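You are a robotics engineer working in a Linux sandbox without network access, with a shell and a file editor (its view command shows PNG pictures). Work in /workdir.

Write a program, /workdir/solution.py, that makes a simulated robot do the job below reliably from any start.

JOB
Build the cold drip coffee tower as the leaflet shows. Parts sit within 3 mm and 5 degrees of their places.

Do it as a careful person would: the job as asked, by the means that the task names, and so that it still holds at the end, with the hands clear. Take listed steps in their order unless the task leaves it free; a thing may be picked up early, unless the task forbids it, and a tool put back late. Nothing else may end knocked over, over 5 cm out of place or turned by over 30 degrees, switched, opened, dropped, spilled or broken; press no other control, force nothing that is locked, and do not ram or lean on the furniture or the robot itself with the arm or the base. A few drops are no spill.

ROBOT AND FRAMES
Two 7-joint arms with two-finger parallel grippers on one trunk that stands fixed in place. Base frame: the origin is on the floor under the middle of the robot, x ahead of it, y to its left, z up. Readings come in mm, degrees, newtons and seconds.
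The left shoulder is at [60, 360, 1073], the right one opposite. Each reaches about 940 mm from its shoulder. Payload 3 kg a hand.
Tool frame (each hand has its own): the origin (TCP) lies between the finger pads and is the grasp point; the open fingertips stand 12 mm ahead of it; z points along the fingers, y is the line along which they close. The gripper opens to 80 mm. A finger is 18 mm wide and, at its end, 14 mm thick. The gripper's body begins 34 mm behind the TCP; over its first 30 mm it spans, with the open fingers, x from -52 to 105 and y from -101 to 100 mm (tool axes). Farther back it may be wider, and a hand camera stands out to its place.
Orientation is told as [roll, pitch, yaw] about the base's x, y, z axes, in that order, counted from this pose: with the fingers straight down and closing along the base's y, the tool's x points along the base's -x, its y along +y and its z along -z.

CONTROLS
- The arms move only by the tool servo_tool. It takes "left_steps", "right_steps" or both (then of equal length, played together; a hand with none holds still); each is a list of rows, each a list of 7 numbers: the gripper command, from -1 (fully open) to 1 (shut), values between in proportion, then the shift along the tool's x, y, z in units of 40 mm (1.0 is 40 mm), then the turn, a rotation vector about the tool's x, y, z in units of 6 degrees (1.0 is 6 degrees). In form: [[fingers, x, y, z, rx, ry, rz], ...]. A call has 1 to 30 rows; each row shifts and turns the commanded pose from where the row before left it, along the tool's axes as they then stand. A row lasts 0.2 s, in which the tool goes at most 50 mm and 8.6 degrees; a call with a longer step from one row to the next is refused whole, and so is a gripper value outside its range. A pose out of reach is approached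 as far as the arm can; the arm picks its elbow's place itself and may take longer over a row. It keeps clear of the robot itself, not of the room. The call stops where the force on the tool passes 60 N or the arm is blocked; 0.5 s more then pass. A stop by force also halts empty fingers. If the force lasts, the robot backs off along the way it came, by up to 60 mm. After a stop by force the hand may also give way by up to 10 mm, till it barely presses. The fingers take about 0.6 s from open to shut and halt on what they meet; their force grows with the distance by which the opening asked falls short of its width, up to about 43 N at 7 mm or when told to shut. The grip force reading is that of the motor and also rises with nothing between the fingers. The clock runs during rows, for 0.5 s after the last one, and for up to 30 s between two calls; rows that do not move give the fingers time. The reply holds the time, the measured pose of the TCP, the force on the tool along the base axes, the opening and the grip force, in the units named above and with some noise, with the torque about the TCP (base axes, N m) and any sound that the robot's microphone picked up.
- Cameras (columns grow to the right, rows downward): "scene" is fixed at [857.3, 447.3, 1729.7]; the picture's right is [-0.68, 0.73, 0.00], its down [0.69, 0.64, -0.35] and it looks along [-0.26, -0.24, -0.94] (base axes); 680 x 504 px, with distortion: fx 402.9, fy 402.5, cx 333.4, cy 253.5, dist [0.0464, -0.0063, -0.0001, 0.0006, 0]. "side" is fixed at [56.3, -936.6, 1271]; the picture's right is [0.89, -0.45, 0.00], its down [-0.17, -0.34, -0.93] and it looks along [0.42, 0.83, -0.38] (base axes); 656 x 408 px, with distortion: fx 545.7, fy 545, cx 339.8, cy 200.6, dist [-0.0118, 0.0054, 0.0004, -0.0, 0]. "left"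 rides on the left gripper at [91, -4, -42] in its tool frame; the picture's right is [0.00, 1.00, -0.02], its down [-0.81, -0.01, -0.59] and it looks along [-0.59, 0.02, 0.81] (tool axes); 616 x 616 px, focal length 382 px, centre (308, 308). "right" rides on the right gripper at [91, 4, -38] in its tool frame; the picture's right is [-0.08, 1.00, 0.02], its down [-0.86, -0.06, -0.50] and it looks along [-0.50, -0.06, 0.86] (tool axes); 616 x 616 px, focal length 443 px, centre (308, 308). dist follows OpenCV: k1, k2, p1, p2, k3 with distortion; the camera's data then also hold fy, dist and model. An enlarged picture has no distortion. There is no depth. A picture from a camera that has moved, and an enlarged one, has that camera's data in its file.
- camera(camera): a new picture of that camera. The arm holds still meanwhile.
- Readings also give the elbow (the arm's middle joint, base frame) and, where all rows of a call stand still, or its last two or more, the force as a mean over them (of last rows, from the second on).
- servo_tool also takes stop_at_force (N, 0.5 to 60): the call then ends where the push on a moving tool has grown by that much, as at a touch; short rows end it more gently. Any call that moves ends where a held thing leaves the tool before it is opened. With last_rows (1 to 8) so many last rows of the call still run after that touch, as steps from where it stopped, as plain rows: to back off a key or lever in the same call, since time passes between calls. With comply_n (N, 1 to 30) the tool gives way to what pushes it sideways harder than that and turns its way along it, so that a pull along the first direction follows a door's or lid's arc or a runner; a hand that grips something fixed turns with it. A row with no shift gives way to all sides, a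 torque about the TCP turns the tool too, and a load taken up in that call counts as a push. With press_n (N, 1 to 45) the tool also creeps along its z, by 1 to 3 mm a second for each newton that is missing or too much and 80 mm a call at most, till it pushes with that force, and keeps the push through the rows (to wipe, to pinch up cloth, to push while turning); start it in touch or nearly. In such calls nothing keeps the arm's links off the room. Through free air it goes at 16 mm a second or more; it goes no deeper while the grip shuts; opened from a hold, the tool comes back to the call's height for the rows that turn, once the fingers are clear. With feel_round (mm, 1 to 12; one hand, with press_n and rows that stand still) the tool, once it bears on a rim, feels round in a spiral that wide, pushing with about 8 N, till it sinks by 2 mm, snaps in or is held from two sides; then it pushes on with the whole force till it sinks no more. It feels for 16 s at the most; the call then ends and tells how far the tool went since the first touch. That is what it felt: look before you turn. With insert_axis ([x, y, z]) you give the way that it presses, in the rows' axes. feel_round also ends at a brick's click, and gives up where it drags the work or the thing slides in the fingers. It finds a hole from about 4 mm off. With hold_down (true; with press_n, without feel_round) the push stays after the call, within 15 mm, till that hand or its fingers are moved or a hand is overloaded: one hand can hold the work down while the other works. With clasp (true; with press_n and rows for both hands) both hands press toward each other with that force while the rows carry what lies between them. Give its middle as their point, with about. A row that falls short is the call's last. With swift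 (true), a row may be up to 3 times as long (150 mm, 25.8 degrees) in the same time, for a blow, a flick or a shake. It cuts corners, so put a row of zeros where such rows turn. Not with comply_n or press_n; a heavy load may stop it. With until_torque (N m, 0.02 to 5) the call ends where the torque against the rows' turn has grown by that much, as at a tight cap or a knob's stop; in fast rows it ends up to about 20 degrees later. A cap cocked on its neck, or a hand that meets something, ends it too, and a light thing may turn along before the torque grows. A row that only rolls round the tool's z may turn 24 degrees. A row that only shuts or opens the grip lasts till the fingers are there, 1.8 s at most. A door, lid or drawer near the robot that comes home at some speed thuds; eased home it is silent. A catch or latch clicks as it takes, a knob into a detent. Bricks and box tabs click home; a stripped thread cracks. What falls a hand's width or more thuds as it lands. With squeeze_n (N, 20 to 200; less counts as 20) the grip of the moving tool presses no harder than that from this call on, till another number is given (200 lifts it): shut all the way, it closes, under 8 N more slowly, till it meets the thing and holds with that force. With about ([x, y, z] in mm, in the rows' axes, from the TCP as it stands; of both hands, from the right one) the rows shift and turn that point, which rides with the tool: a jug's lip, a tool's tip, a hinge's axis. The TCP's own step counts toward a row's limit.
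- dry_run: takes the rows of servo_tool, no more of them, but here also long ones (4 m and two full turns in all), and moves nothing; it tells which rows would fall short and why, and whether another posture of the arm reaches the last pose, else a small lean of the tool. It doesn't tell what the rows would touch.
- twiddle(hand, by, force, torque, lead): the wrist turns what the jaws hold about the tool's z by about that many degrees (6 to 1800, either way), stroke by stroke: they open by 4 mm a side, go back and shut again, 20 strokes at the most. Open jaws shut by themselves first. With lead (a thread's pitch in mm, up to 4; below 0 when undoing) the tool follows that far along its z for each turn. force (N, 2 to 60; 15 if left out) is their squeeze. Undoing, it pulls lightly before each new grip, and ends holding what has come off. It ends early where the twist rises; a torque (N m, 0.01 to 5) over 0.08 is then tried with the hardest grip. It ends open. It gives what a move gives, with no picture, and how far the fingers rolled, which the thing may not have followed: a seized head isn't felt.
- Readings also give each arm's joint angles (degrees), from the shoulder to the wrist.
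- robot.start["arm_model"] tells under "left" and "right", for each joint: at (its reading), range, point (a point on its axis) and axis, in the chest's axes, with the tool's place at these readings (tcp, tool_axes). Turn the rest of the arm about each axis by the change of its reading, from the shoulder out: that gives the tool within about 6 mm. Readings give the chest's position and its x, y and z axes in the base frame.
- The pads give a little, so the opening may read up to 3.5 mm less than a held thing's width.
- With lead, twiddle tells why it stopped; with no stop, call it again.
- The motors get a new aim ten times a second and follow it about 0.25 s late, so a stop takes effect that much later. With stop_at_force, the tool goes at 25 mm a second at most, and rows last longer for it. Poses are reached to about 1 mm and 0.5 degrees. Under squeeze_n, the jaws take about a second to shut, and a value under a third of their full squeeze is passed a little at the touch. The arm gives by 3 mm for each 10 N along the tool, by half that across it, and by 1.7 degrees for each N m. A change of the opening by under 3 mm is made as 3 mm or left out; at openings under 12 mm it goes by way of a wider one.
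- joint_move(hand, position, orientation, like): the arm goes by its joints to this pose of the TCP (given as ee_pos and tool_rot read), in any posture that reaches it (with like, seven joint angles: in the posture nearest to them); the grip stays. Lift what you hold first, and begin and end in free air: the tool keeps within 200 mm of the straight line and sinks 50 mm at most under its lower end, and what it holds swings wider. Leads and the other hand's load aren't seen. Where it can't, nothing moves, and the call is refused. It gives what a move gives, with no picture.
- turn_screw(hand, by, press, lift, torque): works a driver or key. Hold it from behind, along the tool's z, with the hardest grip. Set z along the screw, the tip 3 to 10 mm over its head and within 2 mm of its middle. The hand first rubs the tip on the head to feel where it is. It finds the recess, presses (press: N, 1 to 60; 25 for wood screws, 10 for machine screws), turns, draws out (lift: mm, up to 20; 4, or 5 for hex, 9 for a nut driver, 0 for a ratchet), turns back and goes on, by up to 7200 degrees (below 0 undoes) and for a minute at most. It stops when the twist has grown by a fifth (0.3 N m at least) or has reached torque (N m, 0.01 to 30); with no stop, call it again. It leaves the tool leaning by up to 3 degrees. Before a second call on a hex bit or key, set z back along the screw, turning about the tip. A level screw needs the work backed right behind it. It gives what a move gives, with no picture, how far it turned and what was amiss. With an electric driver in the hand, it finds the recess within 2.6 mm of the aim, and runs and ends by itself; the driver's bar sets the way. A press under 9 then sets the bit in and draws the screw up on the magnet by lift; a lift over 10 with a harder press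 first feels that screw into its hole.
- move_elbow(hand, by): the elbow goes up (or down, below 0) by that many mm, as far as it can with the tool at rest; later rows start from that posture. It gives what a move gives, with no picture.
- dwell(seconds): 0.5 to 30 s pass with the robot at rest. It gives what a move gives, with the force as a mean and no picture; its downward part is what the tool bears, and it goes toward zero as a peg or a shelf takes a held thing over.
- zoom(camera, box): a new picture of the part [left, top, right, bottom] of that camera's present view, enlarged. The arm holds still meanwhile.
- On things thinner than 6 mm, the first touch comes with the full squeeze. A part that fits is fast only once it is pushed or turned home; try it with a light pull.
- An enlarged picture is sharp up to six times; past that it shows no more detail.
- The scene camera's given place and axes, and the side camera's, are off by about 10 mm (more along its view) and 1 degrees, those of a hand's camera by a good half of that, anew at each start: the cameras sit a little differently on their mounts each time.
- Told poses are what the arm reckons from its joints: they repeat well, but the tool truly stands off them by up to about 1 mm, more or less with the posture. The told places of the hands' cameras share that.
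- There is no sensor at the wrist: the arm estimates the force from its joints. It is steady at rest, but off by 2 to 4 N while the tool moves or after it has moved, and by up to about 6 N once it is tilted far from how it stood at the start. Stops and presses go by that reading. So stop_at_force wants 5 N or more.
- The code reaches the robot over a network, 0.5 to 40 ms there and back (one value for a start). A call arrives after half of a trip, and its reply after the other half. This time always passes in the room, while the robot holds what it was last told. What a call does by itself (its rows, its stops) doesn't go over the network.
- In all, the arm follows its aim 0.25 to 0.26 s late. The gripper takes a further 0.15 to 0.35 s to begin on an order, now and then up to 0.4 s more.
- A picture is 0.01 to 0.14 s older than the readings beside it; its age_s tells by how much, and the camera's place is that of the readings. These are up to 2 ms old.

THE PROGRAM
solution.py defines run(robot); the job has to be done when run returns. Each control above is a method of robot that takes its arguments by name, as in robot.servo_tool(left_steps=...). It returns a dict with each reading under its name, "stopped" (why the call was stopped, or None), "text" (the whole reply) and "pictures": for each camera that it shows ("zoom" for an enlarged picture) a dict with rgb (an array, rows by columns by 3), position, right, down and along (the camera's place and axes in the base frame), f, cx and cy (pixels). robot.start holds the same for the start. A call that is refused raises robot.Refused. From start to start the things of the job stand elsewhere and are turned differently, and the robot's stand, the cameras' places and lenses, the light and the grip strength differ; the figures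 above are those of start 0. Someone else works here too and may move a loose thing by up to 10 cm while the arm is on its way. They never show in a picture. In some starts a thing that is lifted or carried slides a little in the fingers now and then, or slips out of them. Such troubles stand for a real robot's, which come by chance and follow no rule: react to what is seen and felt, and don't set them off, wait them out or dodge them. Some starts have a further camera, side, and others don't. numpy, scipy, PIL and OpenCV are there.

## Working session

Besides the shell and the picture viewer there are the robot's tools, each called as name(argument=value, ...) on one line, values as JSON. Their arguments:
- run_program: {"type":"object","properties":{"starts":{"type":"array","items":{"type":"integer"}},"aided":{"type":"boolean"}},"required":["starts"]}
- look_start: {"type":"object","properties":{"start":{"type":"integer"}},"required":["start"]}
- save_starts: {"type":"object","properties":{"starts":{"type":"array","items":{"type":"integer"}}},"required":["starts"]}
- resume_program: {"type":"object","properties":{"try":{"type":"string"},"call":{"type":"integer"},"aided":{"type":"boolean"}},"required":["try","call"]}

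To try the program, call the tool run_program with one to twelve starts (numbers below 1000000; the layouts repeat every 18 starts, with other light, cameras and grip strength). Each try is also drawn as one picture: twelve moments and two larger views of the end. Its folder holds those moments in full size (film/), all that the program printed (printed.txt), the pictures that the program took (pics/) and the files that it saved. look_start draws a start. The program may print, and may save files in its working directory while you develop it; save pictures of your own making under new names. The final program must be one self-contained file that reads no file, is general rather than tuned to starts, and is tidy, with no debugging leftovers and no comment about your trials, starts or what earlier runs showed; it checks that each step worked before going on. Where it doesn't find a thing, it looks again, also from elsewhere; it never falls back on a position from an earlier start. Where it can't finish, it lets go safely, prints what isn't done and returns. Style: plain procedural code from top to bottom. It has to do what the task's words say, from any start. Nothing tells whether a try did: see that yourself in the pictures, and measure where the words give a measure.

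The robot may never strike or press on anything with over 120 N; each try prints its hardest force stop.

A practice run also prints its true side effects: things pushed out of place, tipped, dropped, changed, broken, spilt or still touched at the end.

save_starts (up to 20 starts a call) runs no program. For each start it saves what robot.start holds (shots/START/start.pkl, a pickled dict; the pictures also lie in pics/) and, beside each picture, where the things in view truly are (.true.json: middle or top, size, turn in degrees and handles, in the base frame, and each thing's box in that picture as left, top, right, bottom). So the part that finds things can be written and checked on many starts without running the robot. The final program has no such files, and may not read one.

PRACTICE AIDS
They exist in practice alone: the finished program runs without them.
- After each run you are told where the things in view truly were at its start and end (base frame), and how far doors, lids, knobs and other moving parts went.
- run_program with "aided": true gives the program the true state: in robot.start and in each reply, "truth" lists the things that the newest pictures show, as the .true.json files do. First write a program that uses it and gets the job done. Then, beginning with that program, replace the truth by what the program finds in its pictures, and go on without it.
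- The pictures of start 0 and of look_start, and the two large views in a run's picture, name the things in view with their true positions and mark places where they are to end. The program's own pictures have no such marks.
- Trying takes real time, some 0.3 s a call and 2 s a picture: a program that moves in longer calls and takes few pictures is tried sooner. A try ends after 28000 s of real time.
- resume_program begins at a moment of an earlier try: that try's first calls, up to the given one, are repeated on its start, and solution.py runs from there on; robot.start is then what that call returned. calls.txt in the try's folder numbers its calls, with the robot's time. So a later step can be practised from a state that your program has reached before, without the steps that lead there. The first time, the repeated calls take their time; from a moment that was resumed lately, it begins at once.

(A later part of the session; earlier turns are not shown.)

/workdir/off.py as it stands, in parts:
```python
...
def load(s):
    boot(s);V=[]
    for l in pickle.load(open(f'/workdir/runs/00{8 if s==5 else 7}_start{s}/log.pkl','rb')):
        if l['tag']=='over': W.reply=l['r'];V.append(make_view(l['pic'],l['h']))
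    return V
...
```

```bash
cd /workdir && cat src/2_vision.py src/3_survey.py
```

```text
# ---------------------------------------------------------------------------------------------
# Pictures, and fitting shapes to their edges
# ---------------------------------------------------------------------------------------------

# Brightness counts for less than the two colour differences, because shadows change it.
FEATURES = np.array([[0.12, 0.12, 0.12], [1.0, -1.0, 0.0], [0.0, 1.0, -1.0]], np.float32)


def camera_pose(picture):
    axes = np.array([picture["right"], picture["down"], picture["along"]], float).T
    return frame(Rotation.from_matrix(axes).as_matrix(), picture["position"])


def mount(hand):
    """The pose of a hand's camera in its tool frame."""
    return shift(*W.trim[hand][:3]) @ turn(*W.trim[hand][3:6]) @ W.told_mount[hand]


def sag(hand, angles):
    """For rows of joint readings, how the tool stands off its told pose through the joints' small offsets."""
    poses = forward(hand, np.vstack([angles, angles + W.trim[hand][6:]]))[0]
    return inverse(poses[:len(angles)]) @ poses[len(angles):]


def pose_views(views):
    """Set where the views were truly taken from."""
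    for hand in {view.camera for view in views}:
        own = [view for view in views if view.camera == hand]
        for view, pose in zip(own, sag(hand, np.array([view.angles for view in own])) @ mount(hand)):
            view.pose = view.tool @ pose


def make_view(picture, camera):
    """A picture with where it was taken from and the parts of the robot that may hide things in it."""
    view = SimpleNamespace(rgb=np.asarray(picture["rgb"]), camera=camera, f=picture["f"],
                           centre=np.array([picture["cx"], picture["cy"]]) - 0.5)
    if camera in HANDS:
        view.angles, view.tool = angles_now(camera), camera_pose(picture) @ inverse(W.told_mount[camera])
        view.blinds = robot_now(other(camera)) + robot_now(camera)[-9:-2]
        pose_views([view])
        if camera in W.post_aim and is_at(camera, W.post[camera]):
            view.pose = W.post_aim[camera] @ view.pose
    else:
        view.pose, view.blinds = W.scene, robot_now("left") + robot_now("right")
    return view


def project(view, points):
    local = (points - view.pose[:3, 3]) @ view.pose[:3, :3]
    return local[..., :2] / np.maximum(local[..., 2:], 1e-3) * view.f + view.centre


def rays_through(view, pixels):
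    return unit(np.c_[(pixels - view.centre) / view.f, np.ones(len(pixels))] @ view.pose[:3, :3].T)


def in_picture(view, pixels, margin=0):
    return ((pixels >= margin) & (pixels <= np.array(view.rgb.shape[1::-1]) - 1 - margin)).all(axis=-1)


def sample(image, pixels):
    pixels = np.clip(pixels, -1, 4000).astype(np.float32)
    return cv2.remap(image, pixels[..., 0], pixels[..., 1], cv2.INTER_LINEAR, borderMode=cv2.BORDER_REPLICATE)


def features(view):
    """How each pixel differs from the table's colour."""
    if not hasattr(view, "features"):
        view.features = (view.rgb / W.white[view.camera] - 1).astype(np.float32) @ FEATURES.T
    return view.features


def expected_edges(view, items, others):
    """The points on the things where the view should show an edge: place, pixel, normal and colour step.

    Pale wood that stands up from the table may be in deep shade, so it has darker steps as well.
    """
    eye, points, ways, stuffs = view.pose[:3, 3], [], [], []
    for item in items:
        spacing = max(0.8, 4 * length(ball(item)[0] - eye) / view.f)
        for solid in item.solids:
            local, way = outline(solid, (eye - item.pose[:3, 3]) @ item.pose[:3, :3], spacing)
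            points.append(apply(item.pose, local))
            ways.append(way @ item.pose[:3, :3].T)
            stuffs += [str(solid.stuff)] * len(local)
    keep = in_picture(view, project(view, np.vstack(points)), 5)
    points, ways, stuffs = np.vstack(points)[keep], np.vstack(ways)[keep], np.array(stuffs)[keep]
    pixels = project(view, points)
    normals = unit(project(view, points + 0.1 * ways) - pixels)[:, ::-1] * (1, -1)
    beside = np.vstack([pixels + offset * normals for offset in (-2.5, -0.25, 0.25, 2.5)])
    depth, colour = render([*items, *others, *view.blinds], eye, rays_through(view, beside))
    depth, colour = depth.reshape(4, -1), (colour @ FEATURES.T).reshape(4, -1, 3)
    step = colour[2] - colour[1]
    alone = length(colour[1] - colour[0]) + length(colour[3] - colour[2]) < 0.5 * length(step)
    keep = alone & (length(step) > 0.03) & (np.maximum(depth[1], depth[2]) > length(points - eye) - 1)
    shade = np.where((depth[1] < depth[2])[:, None], colour[1], -colour[2])
    shade *= ((stuffs == "pale") & (points[:, 2] > W.table + 22))[:, None]
    return SimpleNamespace(points=points[keep], pixels=pixels[keep], normals=normals[keep],
                           steps=np.array([(step + share * shade)[keep] for share in (0, 0.55, 0.8)]),
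                           shiny=np.isin(stuffs[keep], ("steel", "sieve")))


def edge_strengths(view, edges, reach):
    """For each edge point and each pixel offset along its normal, the share of its colour step seen there."""
    offsets = np.arange(-reach, reach + 1)[None, :, None]
    across = edges.pixels[:, None] + offsets * edges.normals[:, None]
    along = edges.normals[:, None, ::-1] * (1, -1)
    profile = sum(sample(features(view), across + k * along) for k in (-1.5, 0, 1.5)) / 3
    slope = 4.0 * ndimage.gaussian_filter1d(profile, 1.1, axis=1, order=1)
    size = length(edges.steps)[..., None]
    seen = np.einsum("nlc,knc->knl", slope, edges.steps) / size
    strength = (seen * np.abs(seen) / np.maximum(size, 0.12)).max(axis=0) / (length(slope) + 1e-6)
    strength[edges.shiny] = abs(slope[edges.shiny, :, 0]) / 0.09
    return np.maximum(strength, 0) * in_picture(view, across, 1)


def measure_edges(views, items, others, pivot, spread):
    """Edge strengths in all views, with how far each edge moves for each of the fit's unknowns."""
    found = []
    for view in views:
        edges = expected_edges(view, items, others)
        if len(edges.points):
            seen = apply(inverse(view.pose), edges.points)
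            pull = np.c_[edges.normals, -(edges.normals * seen[:, :2]).sum(axis=1) / seen[:, 2]]
            pull = (pull * view.f / seen[:, 2:]) @ view.pose[:3, :3].T
            arms, local = apply(inverse(pivot), edges.points), pull @ pivot[:3, :3]
            stretch = apply(inverse(items[0].pose), edges.points) * (pull @ items[0].pose[:3, :3])
            slopes = np.c_[local, np.radians(np.cross(arms, local)), stretch[:, :2].sum(axis=1), stretch[:, 2]]
            found.append((view, edges, slopes))
    if not found:
        return None
    slopes = np.vstack([entry[2] for entry in found])
    reach = int(np.clip(np.percentile(2.5 * length(slopes * spread) + length(slopes[:, :3]), 90), 6, 140))
    weights = np.concatenate([np.clip(length(edges.steps[0]) / 0.25, 0.3, 1) for _, edges, _ in found])
    return np.vstack([edge_strengths(view, edges, reach) for view, edges, _ in found]), slopes, weights


def search_edges(strength, slopes, weights, spread):
    """The change of the unknowns that lays most edge points on edges, by a narrowing random search."""
    pick = W.random.permutation(len(slopes))[:400]
    score, slopes = (np.minimum(strength[pick], 0.6) * weights[pick, None]).astype(np.float32), slopes[pick]
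    reach, rows = score.shape[1] // 2, np.arange(len(pick))
    best, scatter = np.zeros((1, len(spread))), 1.0
    for _ in range(8):
        blur = 0.15 * scatter * np.median(length(slopes * spread))
        soft = ndimage.gaussian_filter1d(ndimage.maximum_filter1d(score, 1 + 2 * int(blur), axis=1), blur + 0.5, axis=1)
        tries = best[W.random.integers(len(best), size=900)] + scatter * W.random.normal(size=(900, len(spread)))
        tries = np.vstack([best, tries * (spread > 1e-6)])
        columns = np.clip(np.rint((tries * spread) @ slopes.T).astype(int) + reach, 0, 2 * reach)
        merit = soft[rows, columns].mean(axis=1) * (1 - 0.01 * (tries ** 2).sum(axis=1))
        best, scatter = tries[np.argsort(-merit)[:20]], 0.6 * scatter
    return best[0] * spread


def edge_offsets(strength):
    """The offset of the nearest clear edge from each edge point, and whether there is one."""
    reach, rows = strength.shape[1] // 2, np.arange(len(strength))
    inner = strength[:, 1:-1]
    peaks = inner * (inner >= strength[:, :-2]) * (inner > strength[:, 2:])
    column = np.argmax(peaks / (1 + (np.arange(1 - reach, reach) / 3.0) ** 2), axis=1)
    before, top, after = (strength[rows, column + k] for k in range(3))
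    fine = np.clip(0.5 * (after - before) / np.maximum(2 * top - before - after, 1e-6), -1, 1)
    return column + 1 - reach + fine, peaks[rows, column] > 0.22


def motion_of(change, pivot):
    return pivot @ shift(*change[:3]) @ turn(*change[3:6]) @ inverse(pivot)


def fit(views, items, others, spread, pivot=None):
    """Move things together, as one body, onto their edges in the views.

    spread is how far they may be off: shifts and turns in the pivot's axes and, if given, changes of the two
    scales. Returns the fitted things, the change, the share of their edges that was seen, and the normal
    equations that these edges set for the change.
    """
    spread = np.r_[spread, np.zeros(8 - len(spread))] + 1e-9
    pivot = shift(*ball(items[0])[0]) if pivot is None else pivot
    result = SimpleNamespace(items=items, share=0.0, count=0, change=np.zeros(8))
    for searched in (1.0, 0.2, 0.0, 0.0):
        measured = measure_edges(views, result.items, others, pivot, searched * spread)
        if measured is None:
            return SimpleNamespace(items=items, share=0.0, count=0, change=np.zeros(8))
        strength, slopes, weights = measured
        if searched:
            result.change += search_edges(strength, slopes, weights, searched * spread)
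        else:
            offsets, clear = edge_offsets(strength)
            noise = np.hypot(0.5, 0.25 * length(slopes[:, :3]))
            slopes, wanted = slopes / noise[:, None], (offsets + slopes @ result.change) / noise
            for _ in range(6):
                misses = wanted - slopes @ result.change
                trust = 0.2 * weights * clear / (1 + misses ** 2 / 2) ** 2
                result.normal, result.pull = slopes.T @ (trust[:, None] * slopes), slopes.T @ (trust * wanted)
                result.change = np.linalg.solve(result.normal + np.diag(spread ** -2.0), result.pull)
            result.share, result.count = np.average(clear & (abs(misses) < 2.2), weights=weights), len(weights)
        result.items = [thing([scaled(solid, *(1 + result.change[6:])) for solid in item.solids],
                              motion_of(result.change, pivot) @ item.pose, item.kind) for item in items]
    return result


def best_fit(views, items, others, spread, pivot=None):
    """A fit within the usual spread or, where that leaves edges unseen, a clearly better one from farther off."""
    best = fit(views, items, others, spread, pivot)
    for widening in (3, 7):
        if best.share < 0.6:
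            far = fit(views, items, others, np.where(np.array(spread) > 1.5, widening, 1) * spread, pivot)
            far = fit(views, far.items, others, spread, pivot)
            best = far if far.share > best.share + 0.1 and far.count > 0.6 * best.count else best
    return best


# ---------------------------------------------------------------------------------------------
# Making sense of the survey: cameras, table, leaflet and parts
# ---------------------------------------------------------------------------------------------

HANDS = ("left", "right")
SIDES = {"left": 1, "right": -1}
CELL = 2.5
MAP = np.stack(np.meshgrid(np.arange(440, 1040, CELL), np.arange(-520, 820, CELL), indexing="ij"), axis=-1)

# The height at which a standing part shows best from above, and the turn after which it looks the same.
PLAN_VIEWS = {"base": (28, 180), "pale shelf": (14, 180), "dark shelf": (14, 180), "valve holder": (28, 90),
              "carafe": (32, 0), "grounds glass": (42, 0), "shower screen": (2, 0), "water tank": (14, 0),
              "tank lid": (19, 0)}

# The angles from upright at which a part can rest on the table, the usual one first.
RESTS = {**dict.fromkeys(SHAPES, (0,)), **dict.fromkeys(("carafe", "grounds glass", "water tank"), (0, 90, 180)),
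         "upright": (90,), "shower screen": (0, 127), "drip valve": (92,), "tank lid": (0, 180)}


def crossings(views, seen_by, rays):
    """For pairs of rays from two views each: by how much they miss each other, where, and how far away."""
    poses = np.array([view.pose for view in views])[seen_by]
    first, second = np.einsum("nkij,nkj->kni", poses[..., :3, :3], rays)
    between, normal = poses[:, 1, :3, 3] - poses[:, 0, :3, 3], np.cross(first, second)
    size = length(normal) + 1e-9
    depth = (np.cross(between, second) * normal).sum(axis=1) / size ** 2
    return (normal * between).sum(axis=1) / size, poses[:, 0, :3, 3] + first * depth[:, None], depth


def match_views(views):
    """Marks seen in two views, mostly those on the leaflet: the views' numbers and the rays in their frames."""
    sift, marks, seen_by, rays = cv2.SIFT_create(contrastThreshold=0.03), [], [], []
    for number, view in enumerate(views):
        grey = cv2.cvtColor(view.rgb, cv2.COLOR_RGB2GRAY)
        keys, codes = sift.detectAndCompute(cv2.convertScaleAbs(grey, alpha=130 / max(np.median(grey), 1)), None)
        if len(keys) > 1:
            pixels = np.array([key.pt for key in keys]) - 0.25
            marks.append((number, rays_through(view, pixels) @ view.pose[:3, :3], codes))
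    for (a, rays_a, codes_a), (b, rays_b, codes_b) in itertools.combinations(marks, 2):
        for best, second in cv2.BFMatcher().knnMatch(codes_a, codes_b, k=2):
            if best.distance < 0.72 * second.distance:
                seen_by.append((a, b))
                rays.append((rays_a[best.queryIdx], rays_b[best.trainIdx]))
    seen_by, rays = np.array(seen_by), np.array(rays)
    miss, _, depth = crossings(views, seen_by, rays)
    good = (abs(miss) < 30) & (depth > 180) & (depth < 1000)
    return seen_by[good], rays[good]


def make_rays_meet(views, matches, free, tolerances):
    """Adjust the free trims (camera shift, camera turn, joint offsets) until matched rays meet."""
    stiffness = np.tile(np.repeat([0.003, 0.01, 0.7], [3, 3, 7])[free], 2)

    def misses(values):
        W.trim["left"][free], W.trim["right"][free] = values.reshape(2, -1)
        pose_views(views)
        return np.r_[crossings(views, *matches)[0], np.tile(stiffness * values, 100)]

    for tolerance in tolerances:
        values = np.concatenate([W.trim[hand][free] for hand in HANDS])
        misses(least_squares(misses, values, loss="cauchy", f_scale=tolerance, max_nfev=12).x)


def sight_fingers(views, hand):
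    """Shift a camera on its mount so that it sees its own finger pads where they are."""
    pieces = [(box(9, 2, -6, 12), 1), (box(8.5, 3.25, -5.4, 10.2, "pad"), 6.25),
              (box(8.5, 2.5, -5.4, 10.2, "finger"), 12), (box(9.5, 9, -25, -5.5), 16.5)]
    half = W.reply[hand + "_gripper_width"] / 2
    tips = [thing([solid], shift(y=side * (half + y))) for side in (-1, 1) for solid, y in pieces]
    own = [SimpleNamespace(**{**vars(view), "pose": mount(hand), "blinds": []}) for view in views if view.camera == hand]
    result = fit(own, tips, [], [2, 2, 2, 0.2, 0.2, 0.2], np.eye(4))
    if result.share > 0.6:
        W.trim[hand][:3] -= result.change[:3]


def calibrate(views):
    """Find how each camera sits on its hand and how each joint is off. Returns the places of the marks used."""
    W.white = {hand: np.median([view.rgb[::4, ::4] for view in views if view.camera == hand], axis=(0, 1, 2))
               for hand in HANDS}
    matches = match_views(views)
    make_rays_meet(views, matches, slice(0, 6), (4.0, 1.2))
    make_rays_meet(views, matches, slice(0, 12), (0.5,))
    for hand in HANDS:
        sight_fingers(views, hand)
    make_rays_meet(views, matches, slice(3, 12), (0.8, 0.4))
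    miss, points, _ = crossings(views, *matches)
    return points[abs(miss) < 0.8]


def find_leaflet(marks):
    """A slab round the leaflet, from the plane that holds most of the marks above the table."""
    marks = marks[abs(marks[:, 2] - W.table - 180) < 160]
    trios = marks[W.random.integers(len(marks), size=(200, 3))]
    normals = np.cross(trios[:, 1] - trios[:, 0], trios[:, 2] - trios[:, 0])
    on_plane = abs(np.einsum("tnc,tc->tn", marks - trios[:, :1], normals)) < 2.5 * length(normals)[:, None]
    marks = marks[on_plane[on_plane.sum(axis=1).argmax()]]
    marks = marks[cKDTree(marks).query(marks, [12])[0][:, 0] < 45]
    normal = np.linalg.svd(marks - marks.mean(axis=0), full_matrices=False)[2][2]
    normal *= np.sign(normal[0])
    across = unit(np.cross(UP, normal))
    pose = frame(np.c_[normal, across, np.cross(normal, across)], marks.mean(axis=0))
    local = apply(inverse(pose), marks)
    (_, right, low), (_, left, high) = local.min(axis=0), local.max(axis=0)
    return thing([box(50, (left - right) / 2 + 20, low - 60, high + 25, x=50)], pose @ shift(y=(left + right) / 2))


def on_level(cells, height):
    return np.concatenate([cells, np.full((*cells.shape[:-1], 1), height)], axis=-1)


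def unblinded(view, pixels):
    """Whether pixels lie in the picture and off the robot's own hands."""
    if not hasattr(view, "free"):
        rows, columns = np.mgrid[0:view.rgb.shape[0] + 4:4, 0:view.rgb.shape[1] + 4:4]
        depth, _ = render(view.blinds, view.pose[:3, 3], rays_through(view, np.c_[columns.ravel(), rows.ravel()]))
        view.free = ndimage.minimum_filter(np.isinf(depth).reshape(rows.shape), 3).astype(np.float32)
    return in_picture(view, pixels) & (sample(view.free, pixels / 4) > 0.99)


def plan_layers(views, points, image_of=features):
    """What each view shows at points of a level grid, and which of them it sees."""
    pixels = [project(view, points) for view in views]
    return (np.array([sample(image_of(view), at) for view, at in zip(views, pixels)]),
            np.array([unblinded(view, at) for view, at in zip(views, pixels)], np.float32))


def plan_picture(layers, seen):
    weights = seen.reshape(seen.shape + (1,) * (layers.ndim - seen.ndim))
    return (layers * weights).sum(axis=0) / np.maximum(weights.sum(axis=0), 1)


def find_table(views):
    """Set the table's colour in each camera and, from where the flat parts agree in all views, its rough height."""
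    cells, eye_height = MAP[40:170:2, 180:400:2], np.mean([view.pose[2, 3] for view in views])
    heights, discord = eye_height - np.arange(260, 600, 3.0), []
    for height in heights:
        layers, seen = plan_layers(views, on_level(cells, height))
        mean, shared = plan_picture(layers, seen), seen * (seen.sum(axis=0) > 2)
        discord.append((length(layers - mean) ** 2 * shared).sum() / (length(layers) ** 2 * shared).sum())
    W.table = heights[np.argmin(discord)] - 12
    for hand in HANDS:
        own = [view for view in views if view.camera == hand]
        layers, seen = plan_layers(own, on_level(cells, W.table), lambda view: view.rgb)
        colours = layers[seen > 0].astype(float)
        tint = colours / W.white[hand]
        W.white[hand] = np.median(colours[np.ptp(tint, axis=1) < 0.15 * tint.mean(axis=1)], axis=0)
    for view in views:
        del view.features


def speckle(view):
    """Small dark dots, as on the shower screen."""
    grey = cv2.GaussianBlur(np.log(view.rgb.mean(axis=2, dtype=np.float32) + 8), (0, 0), 0.7)
    ring = cv2.circle(np.zeros((7, 7), np.uint8), (3, 3), 3, 1)
    return np.clip(cv2.erode(grey, ring) - grey - 0.04, 0, 0.15)


def resting(kind, side=0):
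    """A part at the origin of the table, standing as in the tower or turned onto its side or head."""
    item = part(kind, turn(y=side))
    points = apply(item.pose, np.vstack([outline(solid, UP, 2.0)[0] for solid in item.solids]))
    middle = ball(item)[0]
    return moved(item, shift(-middle[0], -middle[1], W.table - points[:, 2].min()) @ item.pose)


def likeness(picture, item, height):
    """How much each cell of a plan picture looks like the middle of the thing, from 0 to 1."""
    half = int(ball(item)[1] / CELL) + 4
    cells = CELL * np.stack(np.mgrid[-half:half + 1, -half:half + 1], axis=-1)
    points, pattern, body = on_level(cells, height).reshape(-1, 3), 0.0, False
    for eye in np.array([(-250, -150, 420), (-250, 150, 420), (-80, 0, 420)]) + height * UP:
        colour = np.nan_to_num(render([item], eye, unit(points - eye))[1], nan=1.1).reshape(*cells.shape[:2], 3)
        pattern, body = pattern + (colour - 1) @ FEATURES.T / 3, body | (colour != 1).any(axis=2)
    mask = ndimage.binary_fill_holes(ndimage.binary_dilation(body, iterations=3))

    def mean(image, kernel):
        return cv2.filter2D(image, -1, (kernel / mask.sum()).astype(np.float32))

    common = sum(mean(picture[..., k], pattern[..., k]) for k in range(3))
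    level, power = mean(picture, mask), mean(length(picture) ** 2, mask)
    own_level, own_power = pattern[mask].mean(axis=0), np.mean(length(pattern[mask]) ** 2)
    own_variance = own_power - own_level @ own_level
    same_colour = common / np.sqrt((power + 0.2 * own_power) * own_power)
    same_form = (common - level @ own_level) / np.sqrt((power - length(level) ** 2 + 0.2 * own_variance) * own_variance)
    return np.maximum(same_colour, 0) * np.maximum(same_form, 0)


def candidates(views, kind, others, side=0):
    """The likeliest poses of a part on the table, clear of the other things."""
    item = resting(kind, side)
    height, period = (ball(item)[0][2] - W.table + 5, 360 * (side < 180)) if side else PLAN_VIEWS[kind]
    points = on_level(MAP, W.table + height * (1 if side else W.tall))
    yaws = np.arange(0, max(period, 1), 6.0)
    if kind == "shower screen":
        speckles = cv2.GaussianBlur(plan_picture(*plan_layers(views, points, speckle)), (0, 0), 12 / CELL)
        scores = np.array([speckles] * len(yaws))
    else:
        picture = plan_picture(*plan_layers(views, points))
        scores = np.array([likeness(picture, moved(item, turn(z=yaw) @ item.pose), points[0, 0, 2]) for yaw in yaws])
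    floor = on_level(MAP, W.table + 5)
    for other in others:
        near = length(floor - ball(other)[0]) < ball(other)[1] + 20
        local = apply(inverse(other.pose), floor[near])
        scores[:, near] *= np.min([solid_distance(solid, local) for solid in other.solids], axis=0) > 8
    found, toppled = [], period == 360 and item.solids[0].round
    for _ in range(8 if toppled else 3):
        best, *cell = np.unravel_index(np.argmax(scores), scores.shape)
        found.append(moved(item, shift(*MAP[tuple(cell)]) @ turn(z=yaws[best]) @ item.pose))
        alike = abs((yaws - yaws[best] + 180) % 360 - 180) <= (42 if toppled else 180)
        scores[alike[:, None, None] & (length(MAP - MAP[tuple(cell)]) < 35)] = -1
    return found


def sliding(kind, across, turning):
    """The spread of a thing that can only slide and turn on the table."""
    return [across, across, 0, 0, 0, 0 if SHAPES[kind][0].round else turning]


def merit(result):
    return result.share * min(result.count, 60)


def locate(views, kind, others, side):
    """The best fit of a part anywhere on the table."""
    spread = [6, 6, 0, 0, 0, 10 if SHAPES[kind][0].round else 4] if side % 180 else sliding(kind, 6, 4)
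    return max((fit(views, [item], others, spread) for item in candidates(views, kind, others, side)), key=merit)


def measure_kit(views):
    """Set the kit's two scales and the table's height from an upright and the pale shelf."""
    W.wide = W.tall = 1.0
    for kind, side, scales in (("upright", 90, (0.08, 0.08)), ("pale shelf", 0, (0.04, 0)), ("upright", 90, (0, 0.03))):
        fits = [fit(views, [item], [], [7, 7, 3, 0, 0, 3, *scales]) for item in candidates(views, kind, [], side)]
        change = max(fits, key=lambda result: result.share).change
        W.table, W.wide, W.tall = W.table + change[2], W.wide * (1 + change[6]), W.tall * (1 + change[7])
```

```bash
cd /workdir && cat sm.py fv.py t3.py ed.py
```

```text
"python3 sm.py 014 [starts] : compact summary of dev.txt"
import sys,glob,re
run=sys.argv[1]
ds=sorted(glob.glob(f'runs/{run}_start*'),key=lambda d:int(d.split('start')[1]))
for d in ds:
    s=d.split('start')[1]
    if sys.argv[2:] and s not in sys.argv[2:]: continue
    try: L=open(d+'/dev.txt').read().split('\n')
    except FileNotFoundError: print(d,'no dev.txt'); continue
    out=[];hits=0;cur=None
    for l in L:
        if l.startswith('SURVEY'): out.append(l[7:l.index('{')])
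        elif l.startswith(('PICK','HAND_OVER','PLACE','LAY')):
            m=re.match(r'(\S+) (.*?) ([lr])\[.*\](\S+) t',l)
            nm=''.join(w[:3] for w in m[2].split())
            if nm!=cur: out.append('| '+nm); cur=nm
            out.append({'PICK':'','HAND_OVER':'>','PLACE':'=','LAY_DOWN':'_'}[m[1]]+m[3]+m[4]); hits=0
        elif 'enter [' in l and l.endswith('HIT'): hits+=1
        elif 'after release' in l:
            f=re.search(r"'foot (\S+)'",l)
            if hits: out.append('x%d'%hits)
        elif l.startswith('   !') and l.split()[3]!='hardest': out.append('<'+l[5:110]+'>')
        elif 'REFUSED' in l: out.append('REF')
        elif l and not l.startswith(' '): out.append('\n    **'+l[:120])
    print(s,' '.join(out))
"python3 fv.py run_dir fit# ... -> v/f.png"
from off import *
def loadrun(d):
    d='/workdir/runs/'+d; L=pickle.load(open(d+'/dev.pkl','rb'));vars(W).update(L['end']);W.arms={};W.post_aim=getattr(W,'post_aim',{});vars(W).update(L['room'] if isinstance(L['room'],dict) else {})
    for h in HANDS: learn_arm(h,L['start'])
    L['files']=sorted((f for f in glob.glob(d+'/pics/*.png') if not f.split('/')[-1].startswith('000_')),key=lambda f:int(f.split('/')[-1].split('_')[0]))
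    return L
def withrgb(L,v):
    v.rgb=cv2.imread(L['files'][v.n])[...,::-1].copy();return v
if __name__=='__main__':
    ims=[]
    for a in sys.argv[1:]:
        if 'start' in a: L=loadrun(a);continue
        V,items,others,spread,pivot,res=L['fits'][int(a)]
        ims+=[cv2.resize(draw(withrgb(L,v),res,others,crop=False),(600,600),interpolation=cv2.INTER_AREA) for v in V]
    n=2 if len(ims)<=4 else 3
    ims+=[ims[0]*0]*(-len(ims)%n)
    im=np.vstack([np.hstack(ims[k:k+n]) for k in range(0,len(ims),n)])
    cv2.imwrite('/workdir/v/f.png',im if n==2 else cv2.resize(im,None,fx=.8,fy=.8,interpolation=cv2.INTER_AREA))
from off import *
def layout(s):
    try: V,_,pts=sv(s)
    except FileNotFoundError: V=None
    boot(s);T=truth(s)
    for t in truth(s+18):
        if not any(t['name']==u['name'] and length(np.subtract(t['centre'],u['centre']))<25 for u in T): T.append(t)
    g=lambda n:[t for t in T if t['name']==NAMES.get(n,n)]
    b=g('base')[0];W.table=b['foot_top_z'][0];W.wide=b['size'][0]/170;W.tall=g('upright')[0]['size'][2]/231
    W.items={};W.built=['base']
    for k in SHAPES:
        for i,t in enumerate(g(k) or (g('drip valve') if k=='valve holder' else [])):
            it=resting(k,90 if k=='upright' else 0)
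            W.items[UPRIGHTS[i] if k=='upright' else k]=moved(it,shift(*t['centre'][:2],4*W.tall*(k=='drip valve'))@turn(z=t['yaw'])@it.pose)
    x=max(860,max(ball(i)[0][0]+ball(i)[1]*.8+15 for i in W.items.values() if abs(ball(i)[0][1]-150)<210))
    R=sorted(glob.glob(f'/workdir/runs/*_start{s}/dev.pkl'))
    if R:
        st=pickle.load(open(R[-1],'rb'))['states'][0][3];W.fixtures=st['fixtures'][:1];W.table,W.wide,W.tall=st['table'],st['wide'],st['tall'];W.items={n:part(i.kind,i.pose) for n,i in st['items'].items()}
    else: W.fixtures=[find_leaflet(pts) if V else thing([box(50,220,-30,300,x=50)],shift(x,150,W.table)@turn(y=20))]
    if V: chart_room(V)
    else:
        import off; keep=dict(vars(W)); V,_,_=sv(0); keep['white']=W.white; vars(W).update(keep); chart_room(V); W.to_clutter=np.where(FLOOR_PLAN[...,1]<min(ball(i)[0][1] for i in kit_without()),W.to_doubt+10,100)
    W.fixtures+=room_limits();W.post={};choose_posts()
def desc(m):
    g=m.grasp.pose;return '%s[%d,%d,%d t%d %s w%d]%.1f'%(m.hand[0],*g[:3,3],180.4-lean(g),'^' if g[2,0]>.01 else 'v' if g[2,0]<-.01 else '-',m.grasp.width,m.cost)
if __name__=='__main__':
  for s in map(int,sys.argv[1:]):
    layout(s);b=W.items['base'].pose;t=time.time()
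    if len(W.items)<12: print(s,'incomplete');continue
    order_uprights();o=[]
    for name in ORDER[2:]:
        c=cost_in_turn(name,W.items[name].pose)
        if c>AWKWARD:
            spot,way=plan_relay(name,c);o.append('RELAY %s %.0f %d '%(name,c,len(free_spots(name)))+' '.join(desc(m) for m in way))
            if way: o[-1]+=str((W.items[name].pose-b)[:2,3].round())+str((spot-b)[:2,3].round());W.items[name]=moved(W.items[name],spot)
    for name in ORDER:
        way,c=plan(name)
        o.append(name[:2]+' %.0f'%c+'>'*(len(way)-2)+(' '+' '.join(desc(m) for m in way) if c>14 else ''))
        W.items[name]=moved(W.items[name],seat_of(name));W.built.append(name)
    print(s,'; '.join(o),'t %.0f'%(time.time()-t),flush=True)
def sub(f,a,b,n=1):
    f='/workdir/src/'+f if '/' not in f else f
    s=open(f).read(); assert s.count(a)>=1,('missing',a[:70]); assert n!=1 or s.count(a)==1,('multi',a[:70]); open(f,'w').write(s.replace(a,b))
def fun(f,name,new):
    "replace a whole top-level function"
    import re
    f='/workdir/src/'+f; s=open(f).read(); m=re.search(r'^def '+name+r'\(.*?(?=^\S|\Z)',s.replace('\ndef '+name+'(','\ndef '+name+'('),re.S|re.M)
    i=s.index('def '+name+'(');m=re.compile(r'^\S',re.M).search(s,s.index('\n',i));j=m.start() if m else len(s)
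    open(f,'w').write(s[:i]+(new.strip('\n')+'\n\n\n' if new.strip() else '')+s[j:])
```

```bash
cd /workdir && python3 sm.py 018 | cut -c1-900
```

```text
0 table 692.0 wide 0.918 tall 0.932  | firupr l1.7 =l1.3 <servo_tool 155.0 the left tool went since the first touch: [0.1, -0.5, -1.4]> <servo_tool 182.2 the left tool went since the first touch: [-0.1, 1.4, -1.2]> x2 | secupr l1.4 =l1.1 | car r1.3 =r4.2 | palshe l2.6 >r1.7 =r3.1 | grogla l0.3 =l1.6 | shoscr r2.4 =r5.0 | darshe l0.7 =l0.3 | wattan l0.5 =l0.1 | drival r0.7 =r1.0 | tanlid l0.6 
    **Setback: the tank lid is not where it was l0.7 =l1.6 
    **The tower is built.
4 table 848.8 wide 1.105 tall 1.100  | shoscr r9.5 
    **Setback: the shower screen is not where it was r26.5 _r2.6 | wattan l0.3 _l0.2 | firupr l2.6 =l2.1 | secupr l0.2 >r2.2 =r1.5 <servo_tool 379.9 the right tool went since the first touch: [0.0, 0.4, -0.4]> x1 | car l0.2 =l2.2 x1 | palshe l2.4 >r2.2 =r2.5 REF REF REF REF REF 
    **Setback: there is no free route =r2.4 REF REF REF REF REF 
    **Setback: there is no free route =r2.4 REF REF REF REF REF 
    **Setback: there is no free route =r2.4 REF REF REF REF REF 
    **Setback: there is no free route >l2.7 _l0.8 
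    **Not done: pale shelf, grounds glass, shower screen, dark shelf, water tank, drip valve, tank lid
6 table 836.6 wide 1.012 tall 1.041  | firupr r1.0 >l1.7 =l0.7 | secupr l1.3 >r2.4 =r1.6 | car l0.8 =l3.2 x1 | palshe l1.1 >r1.5 
    **Setback: there is no free route >r1.3 
    **Setback: there is no free route >r1.2 
    **Setback: there is no free route >r2.1 =r2.8 | grogla l1.3 =l1.5 | shoscr l0.8 =l4.7 | darshe l2.7 =l0.3 | wattan l0.9 =l0.2 | drival l0.4 =l0.8 | tanlid l0.4 =l1.6 
    **The tower is built.
7 table 737.0 wide 1.037 tall 1.072  | drival l2.1 _l1.5 | firupr l3.1 =l1.2 <servo_tool 218.2 the left tool went since the first touch: [-0.4, 0.5, -0.3]> x1 | secupr l1.1 =l0.9 | car r0.4 =r2.5 x1 | palshe l1.0 
    **Setback: the pale shelf is not where it was l0.5 >r2.0 =r3.4 | grogla r0.4 =r1.7 | shoscr r11.0 =r5.4 | darshe l1.3 =l0.5 | wattan r0.4 =r0.2 | drival l1.3 =l1.6 | tanlid r0.9 =r1.7 
    **The tower is built.
8 table 804.1 wide 1.063 tall 1.000  | drival l1.6 _l1.4 | firupr l1.7 =l0.7 | secupr l1.4 =l1.9 | car r1.3 =r4.1 x1 | palshe l1.1 >r1.9 =r2.9 | grogla l0.8 =l1.2 | shoscr l0.4 =l4.6 | darshe l1.8 =l0.4 | wattan l0.4 =l0.1 | drival l1.0 =l1.9 
    **Setback: the drip valve has slid in the fingers =l1.6 
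    **Setback: the drip valve does not come over its seat =l1.6 | tanlid r1.4 =r2.2 
    **The tower is built.
10 table 704.3 wide 0.897 tall 0.981  | grogla r3.0 _r0.5 | firupr l2.3 >r2.1 REF REF REF REF REF 
    **Setback: there is no free route >r2.0 >l1.7 =l2.0 | secupr l0.8 >r1.9 =r1.7 | car l1.9 =l5.1 <servo_tool 434.6 the left tool went since the first touch: [-0.8, 0.2, 1.3]> x1 | palshe l1.1 >r3.5 =r3.6 | grogla l0.5 =l3.2 | shoscr l0.8 =l4.9 | darshe l1.6 =l0.7 | wattan l0.5 =l0.3 | drival l0.9 =l0.9 | tanlid l0.6 =l1.8 
    **The tower is built.
11 table 773.6 wide 0.898 tall 0.911  | firupr l2.4 =l1.1 <servo_tool 149.4 the left tool went since the first touch: [2.4, -4.4, -19.2] stopped in row 5 (left hand> x1 | secupr l1.0 =l0.8 | car l9.0 
    **Setback: the carafe is not where it was l9.0 
    **Setback: the carafe is not where it was l9.4 
    **Setback: the carafe is not where it was l9.0 
    **Setback: the carafe is not where it was l9.1 
    **Setback: the carafe is not where it was 
    **Not done: carafe, pale shelf, grounds glass, shower screen, dark shelf, water tank, drip valve, tank lid
12 table 719.8 wide 0.878 tall 0.874  | firupr l3.3 =l1.1 | secupr l1.6 =l1.7 <servo_tool 206.8 the left tool went since the first touch: [-0.6, 0.1, -0.1]> x1 | car r2.6 =r5.3 
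    **Setback: the tower is not where it should be <joint_move 276.7 the left wrist leant on something, up to 4 N> <joint_move 278.7 the left wrist leant on something, up to 8 N> <joint_move 280.7 the left wrist leant on something, up to 4 N> <joint_move 328.1 heard: thud, thud, thud> 
    **Setback: the base is nowhere to be seen 
    **Setback: the base is nowhere to be seen <joint_move 595.2 the left wrist leant on something, up to 30 N stopped (left hand): the arm was blocked; > 
    **Setback: the arm was stopped on its way <joint_move 596.3 the left wrist leant on something, up to 24 N stopped (left hand): the arm was blocked; > 
    **Setback: the arm was stopped on its way <joint_move 597.4 the left wrist leant on something, up to 29 N stopped (left hand): the arm was blocked; > 
    **Setback: the arm was stopped on its way 
    **Not done: carafe, pale shelf, grounds glass, shower screen, dark shelf, water tank, drip valve, tank lid
13 table 835.8 wide 1.085 tall 1.086  | shoscr l2.9 _l0.3 | firupr l0.9 =l1.1 | secupr l1.2 =l1.2 | car l1.0 =l3.2 x1 | palshe l0.5 >r1.5 REF REF REF REF REF 
    **Setback: there is no free route REF REF REF REF REF 
    **Setback: there is no free route REF REF REF REF REF 
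    **Setback: there is no free route REF REF REF REF REF 
    **Setback: there is no free route REF REF REF REF REF 
    **Setback: there is no free route REF REF REF REF REF REF REF REF REF REF 
    **Setback: there is no free route 
    **Not done: pale shelf, grounds glass, shower screen, dark shelf, water tank, drip valve, tank lid
14 table 718.2 wide 0.940 tall 0.883  | firupr l1.4 =l1.1 | secupr l5.2 =l2.4 <servo_tool 208.5 the left tool went since the first touch: [-0.3, 0.4, -0.5]> x1 | car l1.2 =l3.9 x1 | palshe l3.1 =l5.0 
    **Setback: the pale shelf has slid in the fingers =l5.1 | grogla l1.3 =l1.5 | shoscr r3.5 =r5.4 | darshe l1.1 =l0.3 | wattan l0.3 =l0.1 | drival r1.2 =r1.1 | tanlid r0.9 =r1.9 
    **The tower is built.
16 table 840.0 wide 0.989 tall 1.132  | shoscr r17.8 _r2.0 | firupr l2.3 =l1.3 | secupr l1.3 =l1.8 | car l0.9 =l2.9 x1 | palshe l2.1 >r2.1 >l1.9 =l2.4 | grogla l0.4 =l3.0 | shoscr l0.5 =l4.7 | darshe l0.4 =l0.7 | wattan l0.3 =l0.1 | drival l0.6 =l0.7 | tanlid l1.7 =l1.5 
    **The tower is built.
17 table 823.0 wide 1.005 tall 1.150  | firupr l2.8 =l1.6 | secupr l1.2 =l1.3 | car l1.7 =l3.0 x1 | palshe r1.1 >l1.4 =l2.3 | grogla r1.4 =r4.1 | shoscr r6.0 =r5.1 | darshe l3.1 =l2.6 | wattan r1.0 =r0.5 | drival r0.5 =r0.9 | tanlid l0.8 =l1.9 
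    **The tower is built.
```

```bash
cd /workdir && grep -v 'fit#' runs/018_start4/dev.txt | awk '/PICK pale/{p=1} p' | head -60 | cut -c1-220
```

```text
PICK pale shelf l[53,0,15 t15 v w68]2.4 t 455.8 state 12 call 263
   swing l 461.4 [ 782.  202. 1104.] [ 11.  34.   1.  67.   1.  75. -30.] dq 1 w 76.6 
   swing l 463.3 [ 834.  480. 1074.] [ -6.  37.  -5.  69.   9.  60. -21.] dq 2 w 76.6 
   swing l 465.2 [872. 448. 942.] [ -4.  51.  -4.  65.   9.  51. -19.] dq 1 w 76.6 
   glide l 469.1 pick [  5.6   0.7 -52.6] left [ 1.3  0.2 -0.6] 0.3 dF [-1.5  0.  -0.7] w 76.6 
   glide l 472.5 pick [  3.1   0.1 -26.4] left [-0.   0.5  0.4] 0.2 dF [ 0.4 -0.6  1.7] w 76.6 
   grip pale shelf 68.9 68.4 61.7 True
   glide l 477.3 pick [ 0.  0. 50.] left [-0.   0.2 -0. ] 0.1 dF [-1.   0.  -2.6] w 68.4 
HAND_OVER pale shelf r[-36,26,7 t90 - w15]2.2 t 477.3 state 13 call 274
   swing l 480.5 [799. 371. 988.] [ -2.  36.  -4.  81.  23.  60. -63.] dq 0 w 68.2 
   swing l 482.3 [ 689.  287. 1060.] [   0.   17.   -3.  100.   37.   71. -106.] dq 2 w 68.2 
   swing l 483.6 [ 627.  312. 1012.] [  -2.   12.   -4.  114.   42.   70. -130.] dq 4 w 68.2 
   swing l 484.7 [ 557.  288. 1008.] [  -1.    3.   -4.  128.   44.   68. -139.] dq 4 w 68.2 
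   swing l 486.4 [ 555.  229. 1104.] [   2.   -2.   -3.  121.   48.   80. -149.] dq 5 w 68.2 
   swing l 487.3 [ 575.  194. 1088.] [   4.    2.   -1.  119.   50.   76. -148.] dq 5 w 68.0 
   swing l 488.2 [ 583.  149. 1006.] [   7.   10.    2.  120.   55.   66. -153.] dq 1 w 68.0 
   swing r 492.8 [ 592. -155. 1334.] [ 19. -19.  -6. 123.  84.  46. -56.] dq 0 w 27.3 
   swing r 494.8 [ 602.   44. 1074.] [ 42.  12.  -1. 111. 133.   7. -69.] dq 1 w 27.3 
   glide r 497.4 hand_over [12.2 20.1 -6.7] left [0.  1.  1.2] 0.4 dF [-1.2  0.5  1. ] w 27.3 
   glide r 500.3 hand_over [ 21.1  20.7 -18.5] left [ 0.2 -0.2 -0.7] 0.3 dF [-1.   0.7  0.2] w 27.3 
   grip pale shelf 15.4 15.0 61.7 True
   glide l 506.9 let_go [ 9.2 43.9 39.8] left [-0.2 -0.6 -0.1] 0.0 dF [-1.1 -0.6 -0.4] w 73.9 
   swing l 509.9 [ 499.  283. 1187.] [  1. -26.  -4. 133.  35.  69. -89.] dq 1 w 73.9 
   swing l 512.1 [ 379.  353. 1253.] [ -1. -60.  -7. 149.  20.  66. -26.] dq 1 w 73.9 
PLACE pale shelf r[-36,26,7 t90 - w15]2.5 t 512.1 state 14 call 295
   swing r 512.1 [ 635.   84. 1049.] [ 38.  21.   8. 103.  30.  15. -74.] dq 75 w 15.0 REFUSED
   swing r 512.1 [ 635.   84. 1049.] [ 38.  21.   8. 103.  30.  15. -74.] dq 75 w 15.0 REFUSED
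   swing r 512.1 [ 635.   84. 1049.] [ 38.  21.   8. 103.  30.  15. -74.] dq 75 w 15.0 REFUSED
   swing r 512.1 [ 635.   84. 1049.] [ 38.  21.   8. 103.  30.  15. -74.] dq 75 w 15.0 REFUSED
   swing r 512.1 [ 635.   84. 1049.] [ 38.  21.   8. 103.  30.  15. -74.] dq 75 w 15.0 REFUSED
Setback: there is no free route
PLACE pale shelf r[-36,26,7 t90 - w15]2.4 t 515.9 state 15 call 298
   swing r 515.9 [ 635.   84. 1049.] [ 38.  21.   8. 103.  30.  15. -74.] dq 75 w 15.0 REFUSED
   swing r 515.9 [ 635.   84. 1049.] [ 38.  21.   8. 103.  30.  15. -74.] dq 75 w 15.0 REFUSED
   swing r 515.9 [ 635.   84. 1049.] [ 38.  21.   8. 103.  30.  15. -74.] dq 75 w 15.0 REFUSED
   swing r 515.9 [ 635.   84. 1049.] [ 38.  21.   8. 103.  30.  15. -74.] dq 75 w 15.0 REFUSED
   swing r 515.9 [ 635.   84. 1049.] [ 38.  21.   8. 103.  30.  15. -74.] dq 75 w 15.0 REFUSED
Setback: there is no free route
PLACE pale shelf r[-36,26,7 t90 - w15]2.4 t 521.0 state 16 call 301
   swing r 521.0 [ 635.   84. 1049.] [ 38.  21.   8. 103.  30.  15. -74.] dq 75 w 15.0 REFUSED
   swing r 521.0 [ 635.   84. 1049.] [ 38.  21.   8. 103.  30.  15. -74.] dq 75 w 15.0 REFUSED
   swing r 521.0 [ 635.   84. 1049.] [ 38.  21.   8. 103.  30.  15. -74.] dq 75 w 15.0 REFUSED
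   swing r 521.0 [ 635.   84. 1049.] [ 38.  21.   8. 103.  30.  15. -74.] dq 75 w 15.0 REFUSED
   swing r 521.0 [ 635.   84. 1049.] [ 38.  21.   8. 103.  30.  15. -74.] dq 75 w 15.0 REFUSED
Setback: there is no free route
PLACE pale shelf r[-36,26,7 t90 - w15]2.4 t 525.0 state 17 call 304
   swing r 525.0 [ 635.   84. 1049.] [ 38.  21.   8. 103.  30.  15. -74.] dq 75 w 15.0 REFUSED
   swing r 525.0 [ 635.   84. 1049.] [ 38.  21.   8. 103.  30.  15. -74.] dq 75 w 15.0 REFUSED
   swing r 525.0 [ 635.   84. 1049.] [ 38.  21.   8. 103.  30.  15. -74.] dq 75 w 15.0 REFUSED
   swing r 525.0 [ 635.   84. 1049.] [ 38.  21.   8. 103.  30.  15. -74.] dq 75 w 15.0 REFUSED
   swing r 525.0 [ 635.   84. 1049.] [ 38.  21.   8. 103.  30.  15. -74.] dq 75 w 15.0 REFUSED
Setback: there is no free route
HAND_OVER pale shelf l[-38,0,13 t0 - w66]2.7 t 525.0 state 18 call 304
   swing r 549.7 [ 588.   87. 1111.] [ 34.  11.  12. 113.  82.   7. -25.] dq 1 w 15.0 
   swing r 552.0 [ 627.    4. 1062.] [ 23.  12.   8. 114.  45.  32.  -5.] dq 0 w 15.0 
   swing r 553.5 [ 651.    1. 1040.] [ 24.  19.   6. 102.  19.  44.  16.] dq 0 w 15.0 
   swing l 557.8 [ 499.  215. 1179.] [  5. -26.  -2. 138.  52.  65. -37.] dq 1 w 80.1 
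   swing l 559.5 [ 578.   73. 1030.] [ 11.   9.   4. 126.  85.  63. -47.] dq 4 w 80.1 
   glide l 562.4 hand_over [  4.2 -20.1 -15.3] left [-0.7  0.3 -0.4] 0.1 dF [ 0.4 -0.5 -0.4] w 80.1 
   glide l 565.3 hand_over [  0.4 -32.3 -13. ] left [ 1.  -0.1  0.3] 0.1 dF [-1.2  0.7  0.3] w 80.1 
```

```bash
cd /workdir && for s in 10 13 6; do echo == $s; grep -v 'fit#' runs/018_start$s/dev.txt | grep -B7 -m1 -E 'REFUSED|no free route' | cut -c1-200;  grep REFUSED runs/018_start$s/dev.txt | cut -c1-200 | awk '{$3="";print}' | uniq -c; done; python3 - <<'E'
import pickle
for s in (4,10,13):
    L=pickle.load(open(f'/workdir/runs/018_start{s}/dev.pkl','rb'))
    t={4:512.1}.get(s)
    if s==4:
        print([ (p[1],p[2][1].round()) for p in L['path'] if 494<p[1]<513])
        print(L['start']['arm_model']['right'])
E
```

```text
== 10
   swing l 178.8 [774. 340. 797.] [  5.  46.  -4.  97.  21.  25. -40.] dq 3 w 38.0 
   glide l 182.6 pick [  6.8  -2.8 -51.2] left [ 0.6 -0.4  0.1] 0.1 dF [ 0.1 -0.4  0.8] w 38.0 
   glide l 185.8 pick [  2.1  -1.4 -25.6] left [-0.1  0.2  0.7] 0.1 dF [-1.6  0.5  0. ] w 38.0 
   grip first upright 30.5 29.9 33.0 True
   glide l 190.6 pick [ 0.  0. 50.] left [-0.7  0.2  0.2] 0.4 dF [0.8 0.2 1.5] w 29.9 
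HAND_OVER first upright r[9,0,64 t75 v w53]2.1 t 190.6 state 3 call 85
   swing l 192.6 [724. 129. 878.] [  3.  43.   7.  92.  65.  61. -27.] dq 0 w 29.9 
   swing l 192.6 [724. 129. 878.] [ -2.  55.  21.  96. 128.  92. -40.] dq 63 w 29.9 REFUSED
      5 swing l  [724. 129. 878.] [ -2. 55. 21. 96. 128. 92. -40.] dq 63 w 29.9 REFUSED
== 13
   swing r 308.5 [ 535. -279. 1195.] [  4. -16.  -8. 122.  37.  78. -13.] dq 0 w 27.0 
   swing r 310.1 [ 604.  -32. 1131.] [ 19.   9.   5. 101.  30.  65.   2.] dq 3 w 27.0 
   glide r 312.9 hand_over [ -2.3  11.7 -22.7] left [-0.   0.4  1. ] 0.1 dF [-1.5  1.8 -2. ] w 27.0 
   glide r 315.8 hand_over [ -3.1  16.9 -29.7] left [ 0.7 -0.7 -0.2] 0.1 dF [1.6 0.  1. ] w 27.0 
   grip pale shelf 15.2 15.4 36.1 True
   glide l 322.1 let_go [ 6.6 52.6 28. ] left [-0.4 -1.  -0.1] 0.1 dF [ 0.9 -2.2 -0.8] w 69.8 
   swing l 324.4 [ 525.  245. 1259.] [  0. -26.   1. 126.  43.  67. -40.] dq 1 w 69.8 
   swing l 324.4 [ 525.  245. 1259.] [ -4. -73.  -6. 154.  21.  63. -64.] dq 47 w 69.8 REFUSED
     35 swing l  [ 525. 245. 1259.] [ -4. -73. -6. 154. 21. 63. -64.] dq 47 w 69.8 REFUSED
== 6
   swing l 325.9 [638. 491. 965.] [-11.  23.  -9. 102.  26.  73. -66.] dq 1 w 69.1 
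   swing l 328.0 [665. 569. 931.] [-11.  34. -10.  90.   5.  72.  -5.] dq 0 w 69.1 
   glide l 331.8 pick [ -5.9  -3.1 -53.5] left [-0.4  0.1  0.6] 0.3 dF [0.3 0.9 0.3] w 69.1 
   glide l 335.0 pick [ -2.2  -0.4 -25. ] left [ 0.1 -0.3 -0.3] 0.3 dF [-0.8 -0.9 -0.1] w 69.1 
   grip pale shelf 60.7 60.5 25.9 True
   glide l 339.8 pick [ 0.  0. 50.] left [ 0.5  0.2 -0.4] 0.1 dF [-1.4  0.7 -3.1] w 60.5 
HAND_OVER pale shelf r[33,24,7 t90 - w14]1.5 t 339.8 state 9 call 203
Setback: there is no free route
[(494.8, array([ 41.,  12.,  -1., 111., 134.,   8., -71.])), (495.8, array([ 41.,  12.,  -1., 111., 134.,   8., -70.])), (497.4, array([ 35.,  18.,  10., 106., 106.,  -3., -43.])), (500.3, array([ 36.,  24.,  10., 100., 104.,  -4., -42.])), (502.5, array([ 36.,  24.,  10., 100., 104.,  -4., -42.])), (504.2, array([ 36.,  24.,  10., 100., 104.,  -4., -42.])), (506.9, array([ 36.,  24.,  10., 100., 104.,  -4., -42.])), (509.9, array([ 36.,  24.,  10., 100., 104.,  -4., -42.])), (512.1, array([ 36.,  24.,  10., 100., 105.,  -4., -42.])), (512.1, array([ 36.,  24.,  10., 100., 105.,  -4., -42.])), (512.1, array([ 36.,  24.,  10., 100., 105.,  -4., -42.])), (512.1, array([ 36.,  24.,  10., 100., 105.,  -4., -42.])), (512.1, array([ 36.,  24.,  10., 100., 105.,  -4., -42.])), (512.1, array([ 36.,  24.,  10., 100., 105.,  -4., -42.]))]
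{'at': [18.52, -5.15, 5.28, 112.49, 0.54, 72.55, 23.7], 'range': [[-164.0, 164.0], [-99.0, 99.0], [-164.0, 164.0], [6.0, 174.0], [-164.0, 164.0], [-33.0, 179.0], [-209.0, 119.0]], 'point': [[60.0, -360.0, 0.0], [60.0, -360.0, 0.0], [33.1, -369.0, 314.7], [108.3, -335.8, 322.1], [466.3, -178.4, 286.3], [466.3, -178.4, 286.3], [547.1, -143.0, 179.4]], 'axis': [[0.0, 0.0, 1.0], [-0.3176, 0.9482, 0.0], [-0.0851, -0.0285, 0.996], [-0.4032, 0.9151, -0.0083], [0.8744, 0.3826, -0.2984], [-0.4006, 0.9162, 0.0008], [0.0012, 0.0013, -1.0]], 'slides': [False, False, False, False, False, False, False], 'tcp': [547.2, -142.9, 79.4], 'tool_axes': [[-1.0, 0.0014, -0.0012], [0.0014, 1.0, 0.0013], [0.0012, 0.0013, -1.0]]}
```

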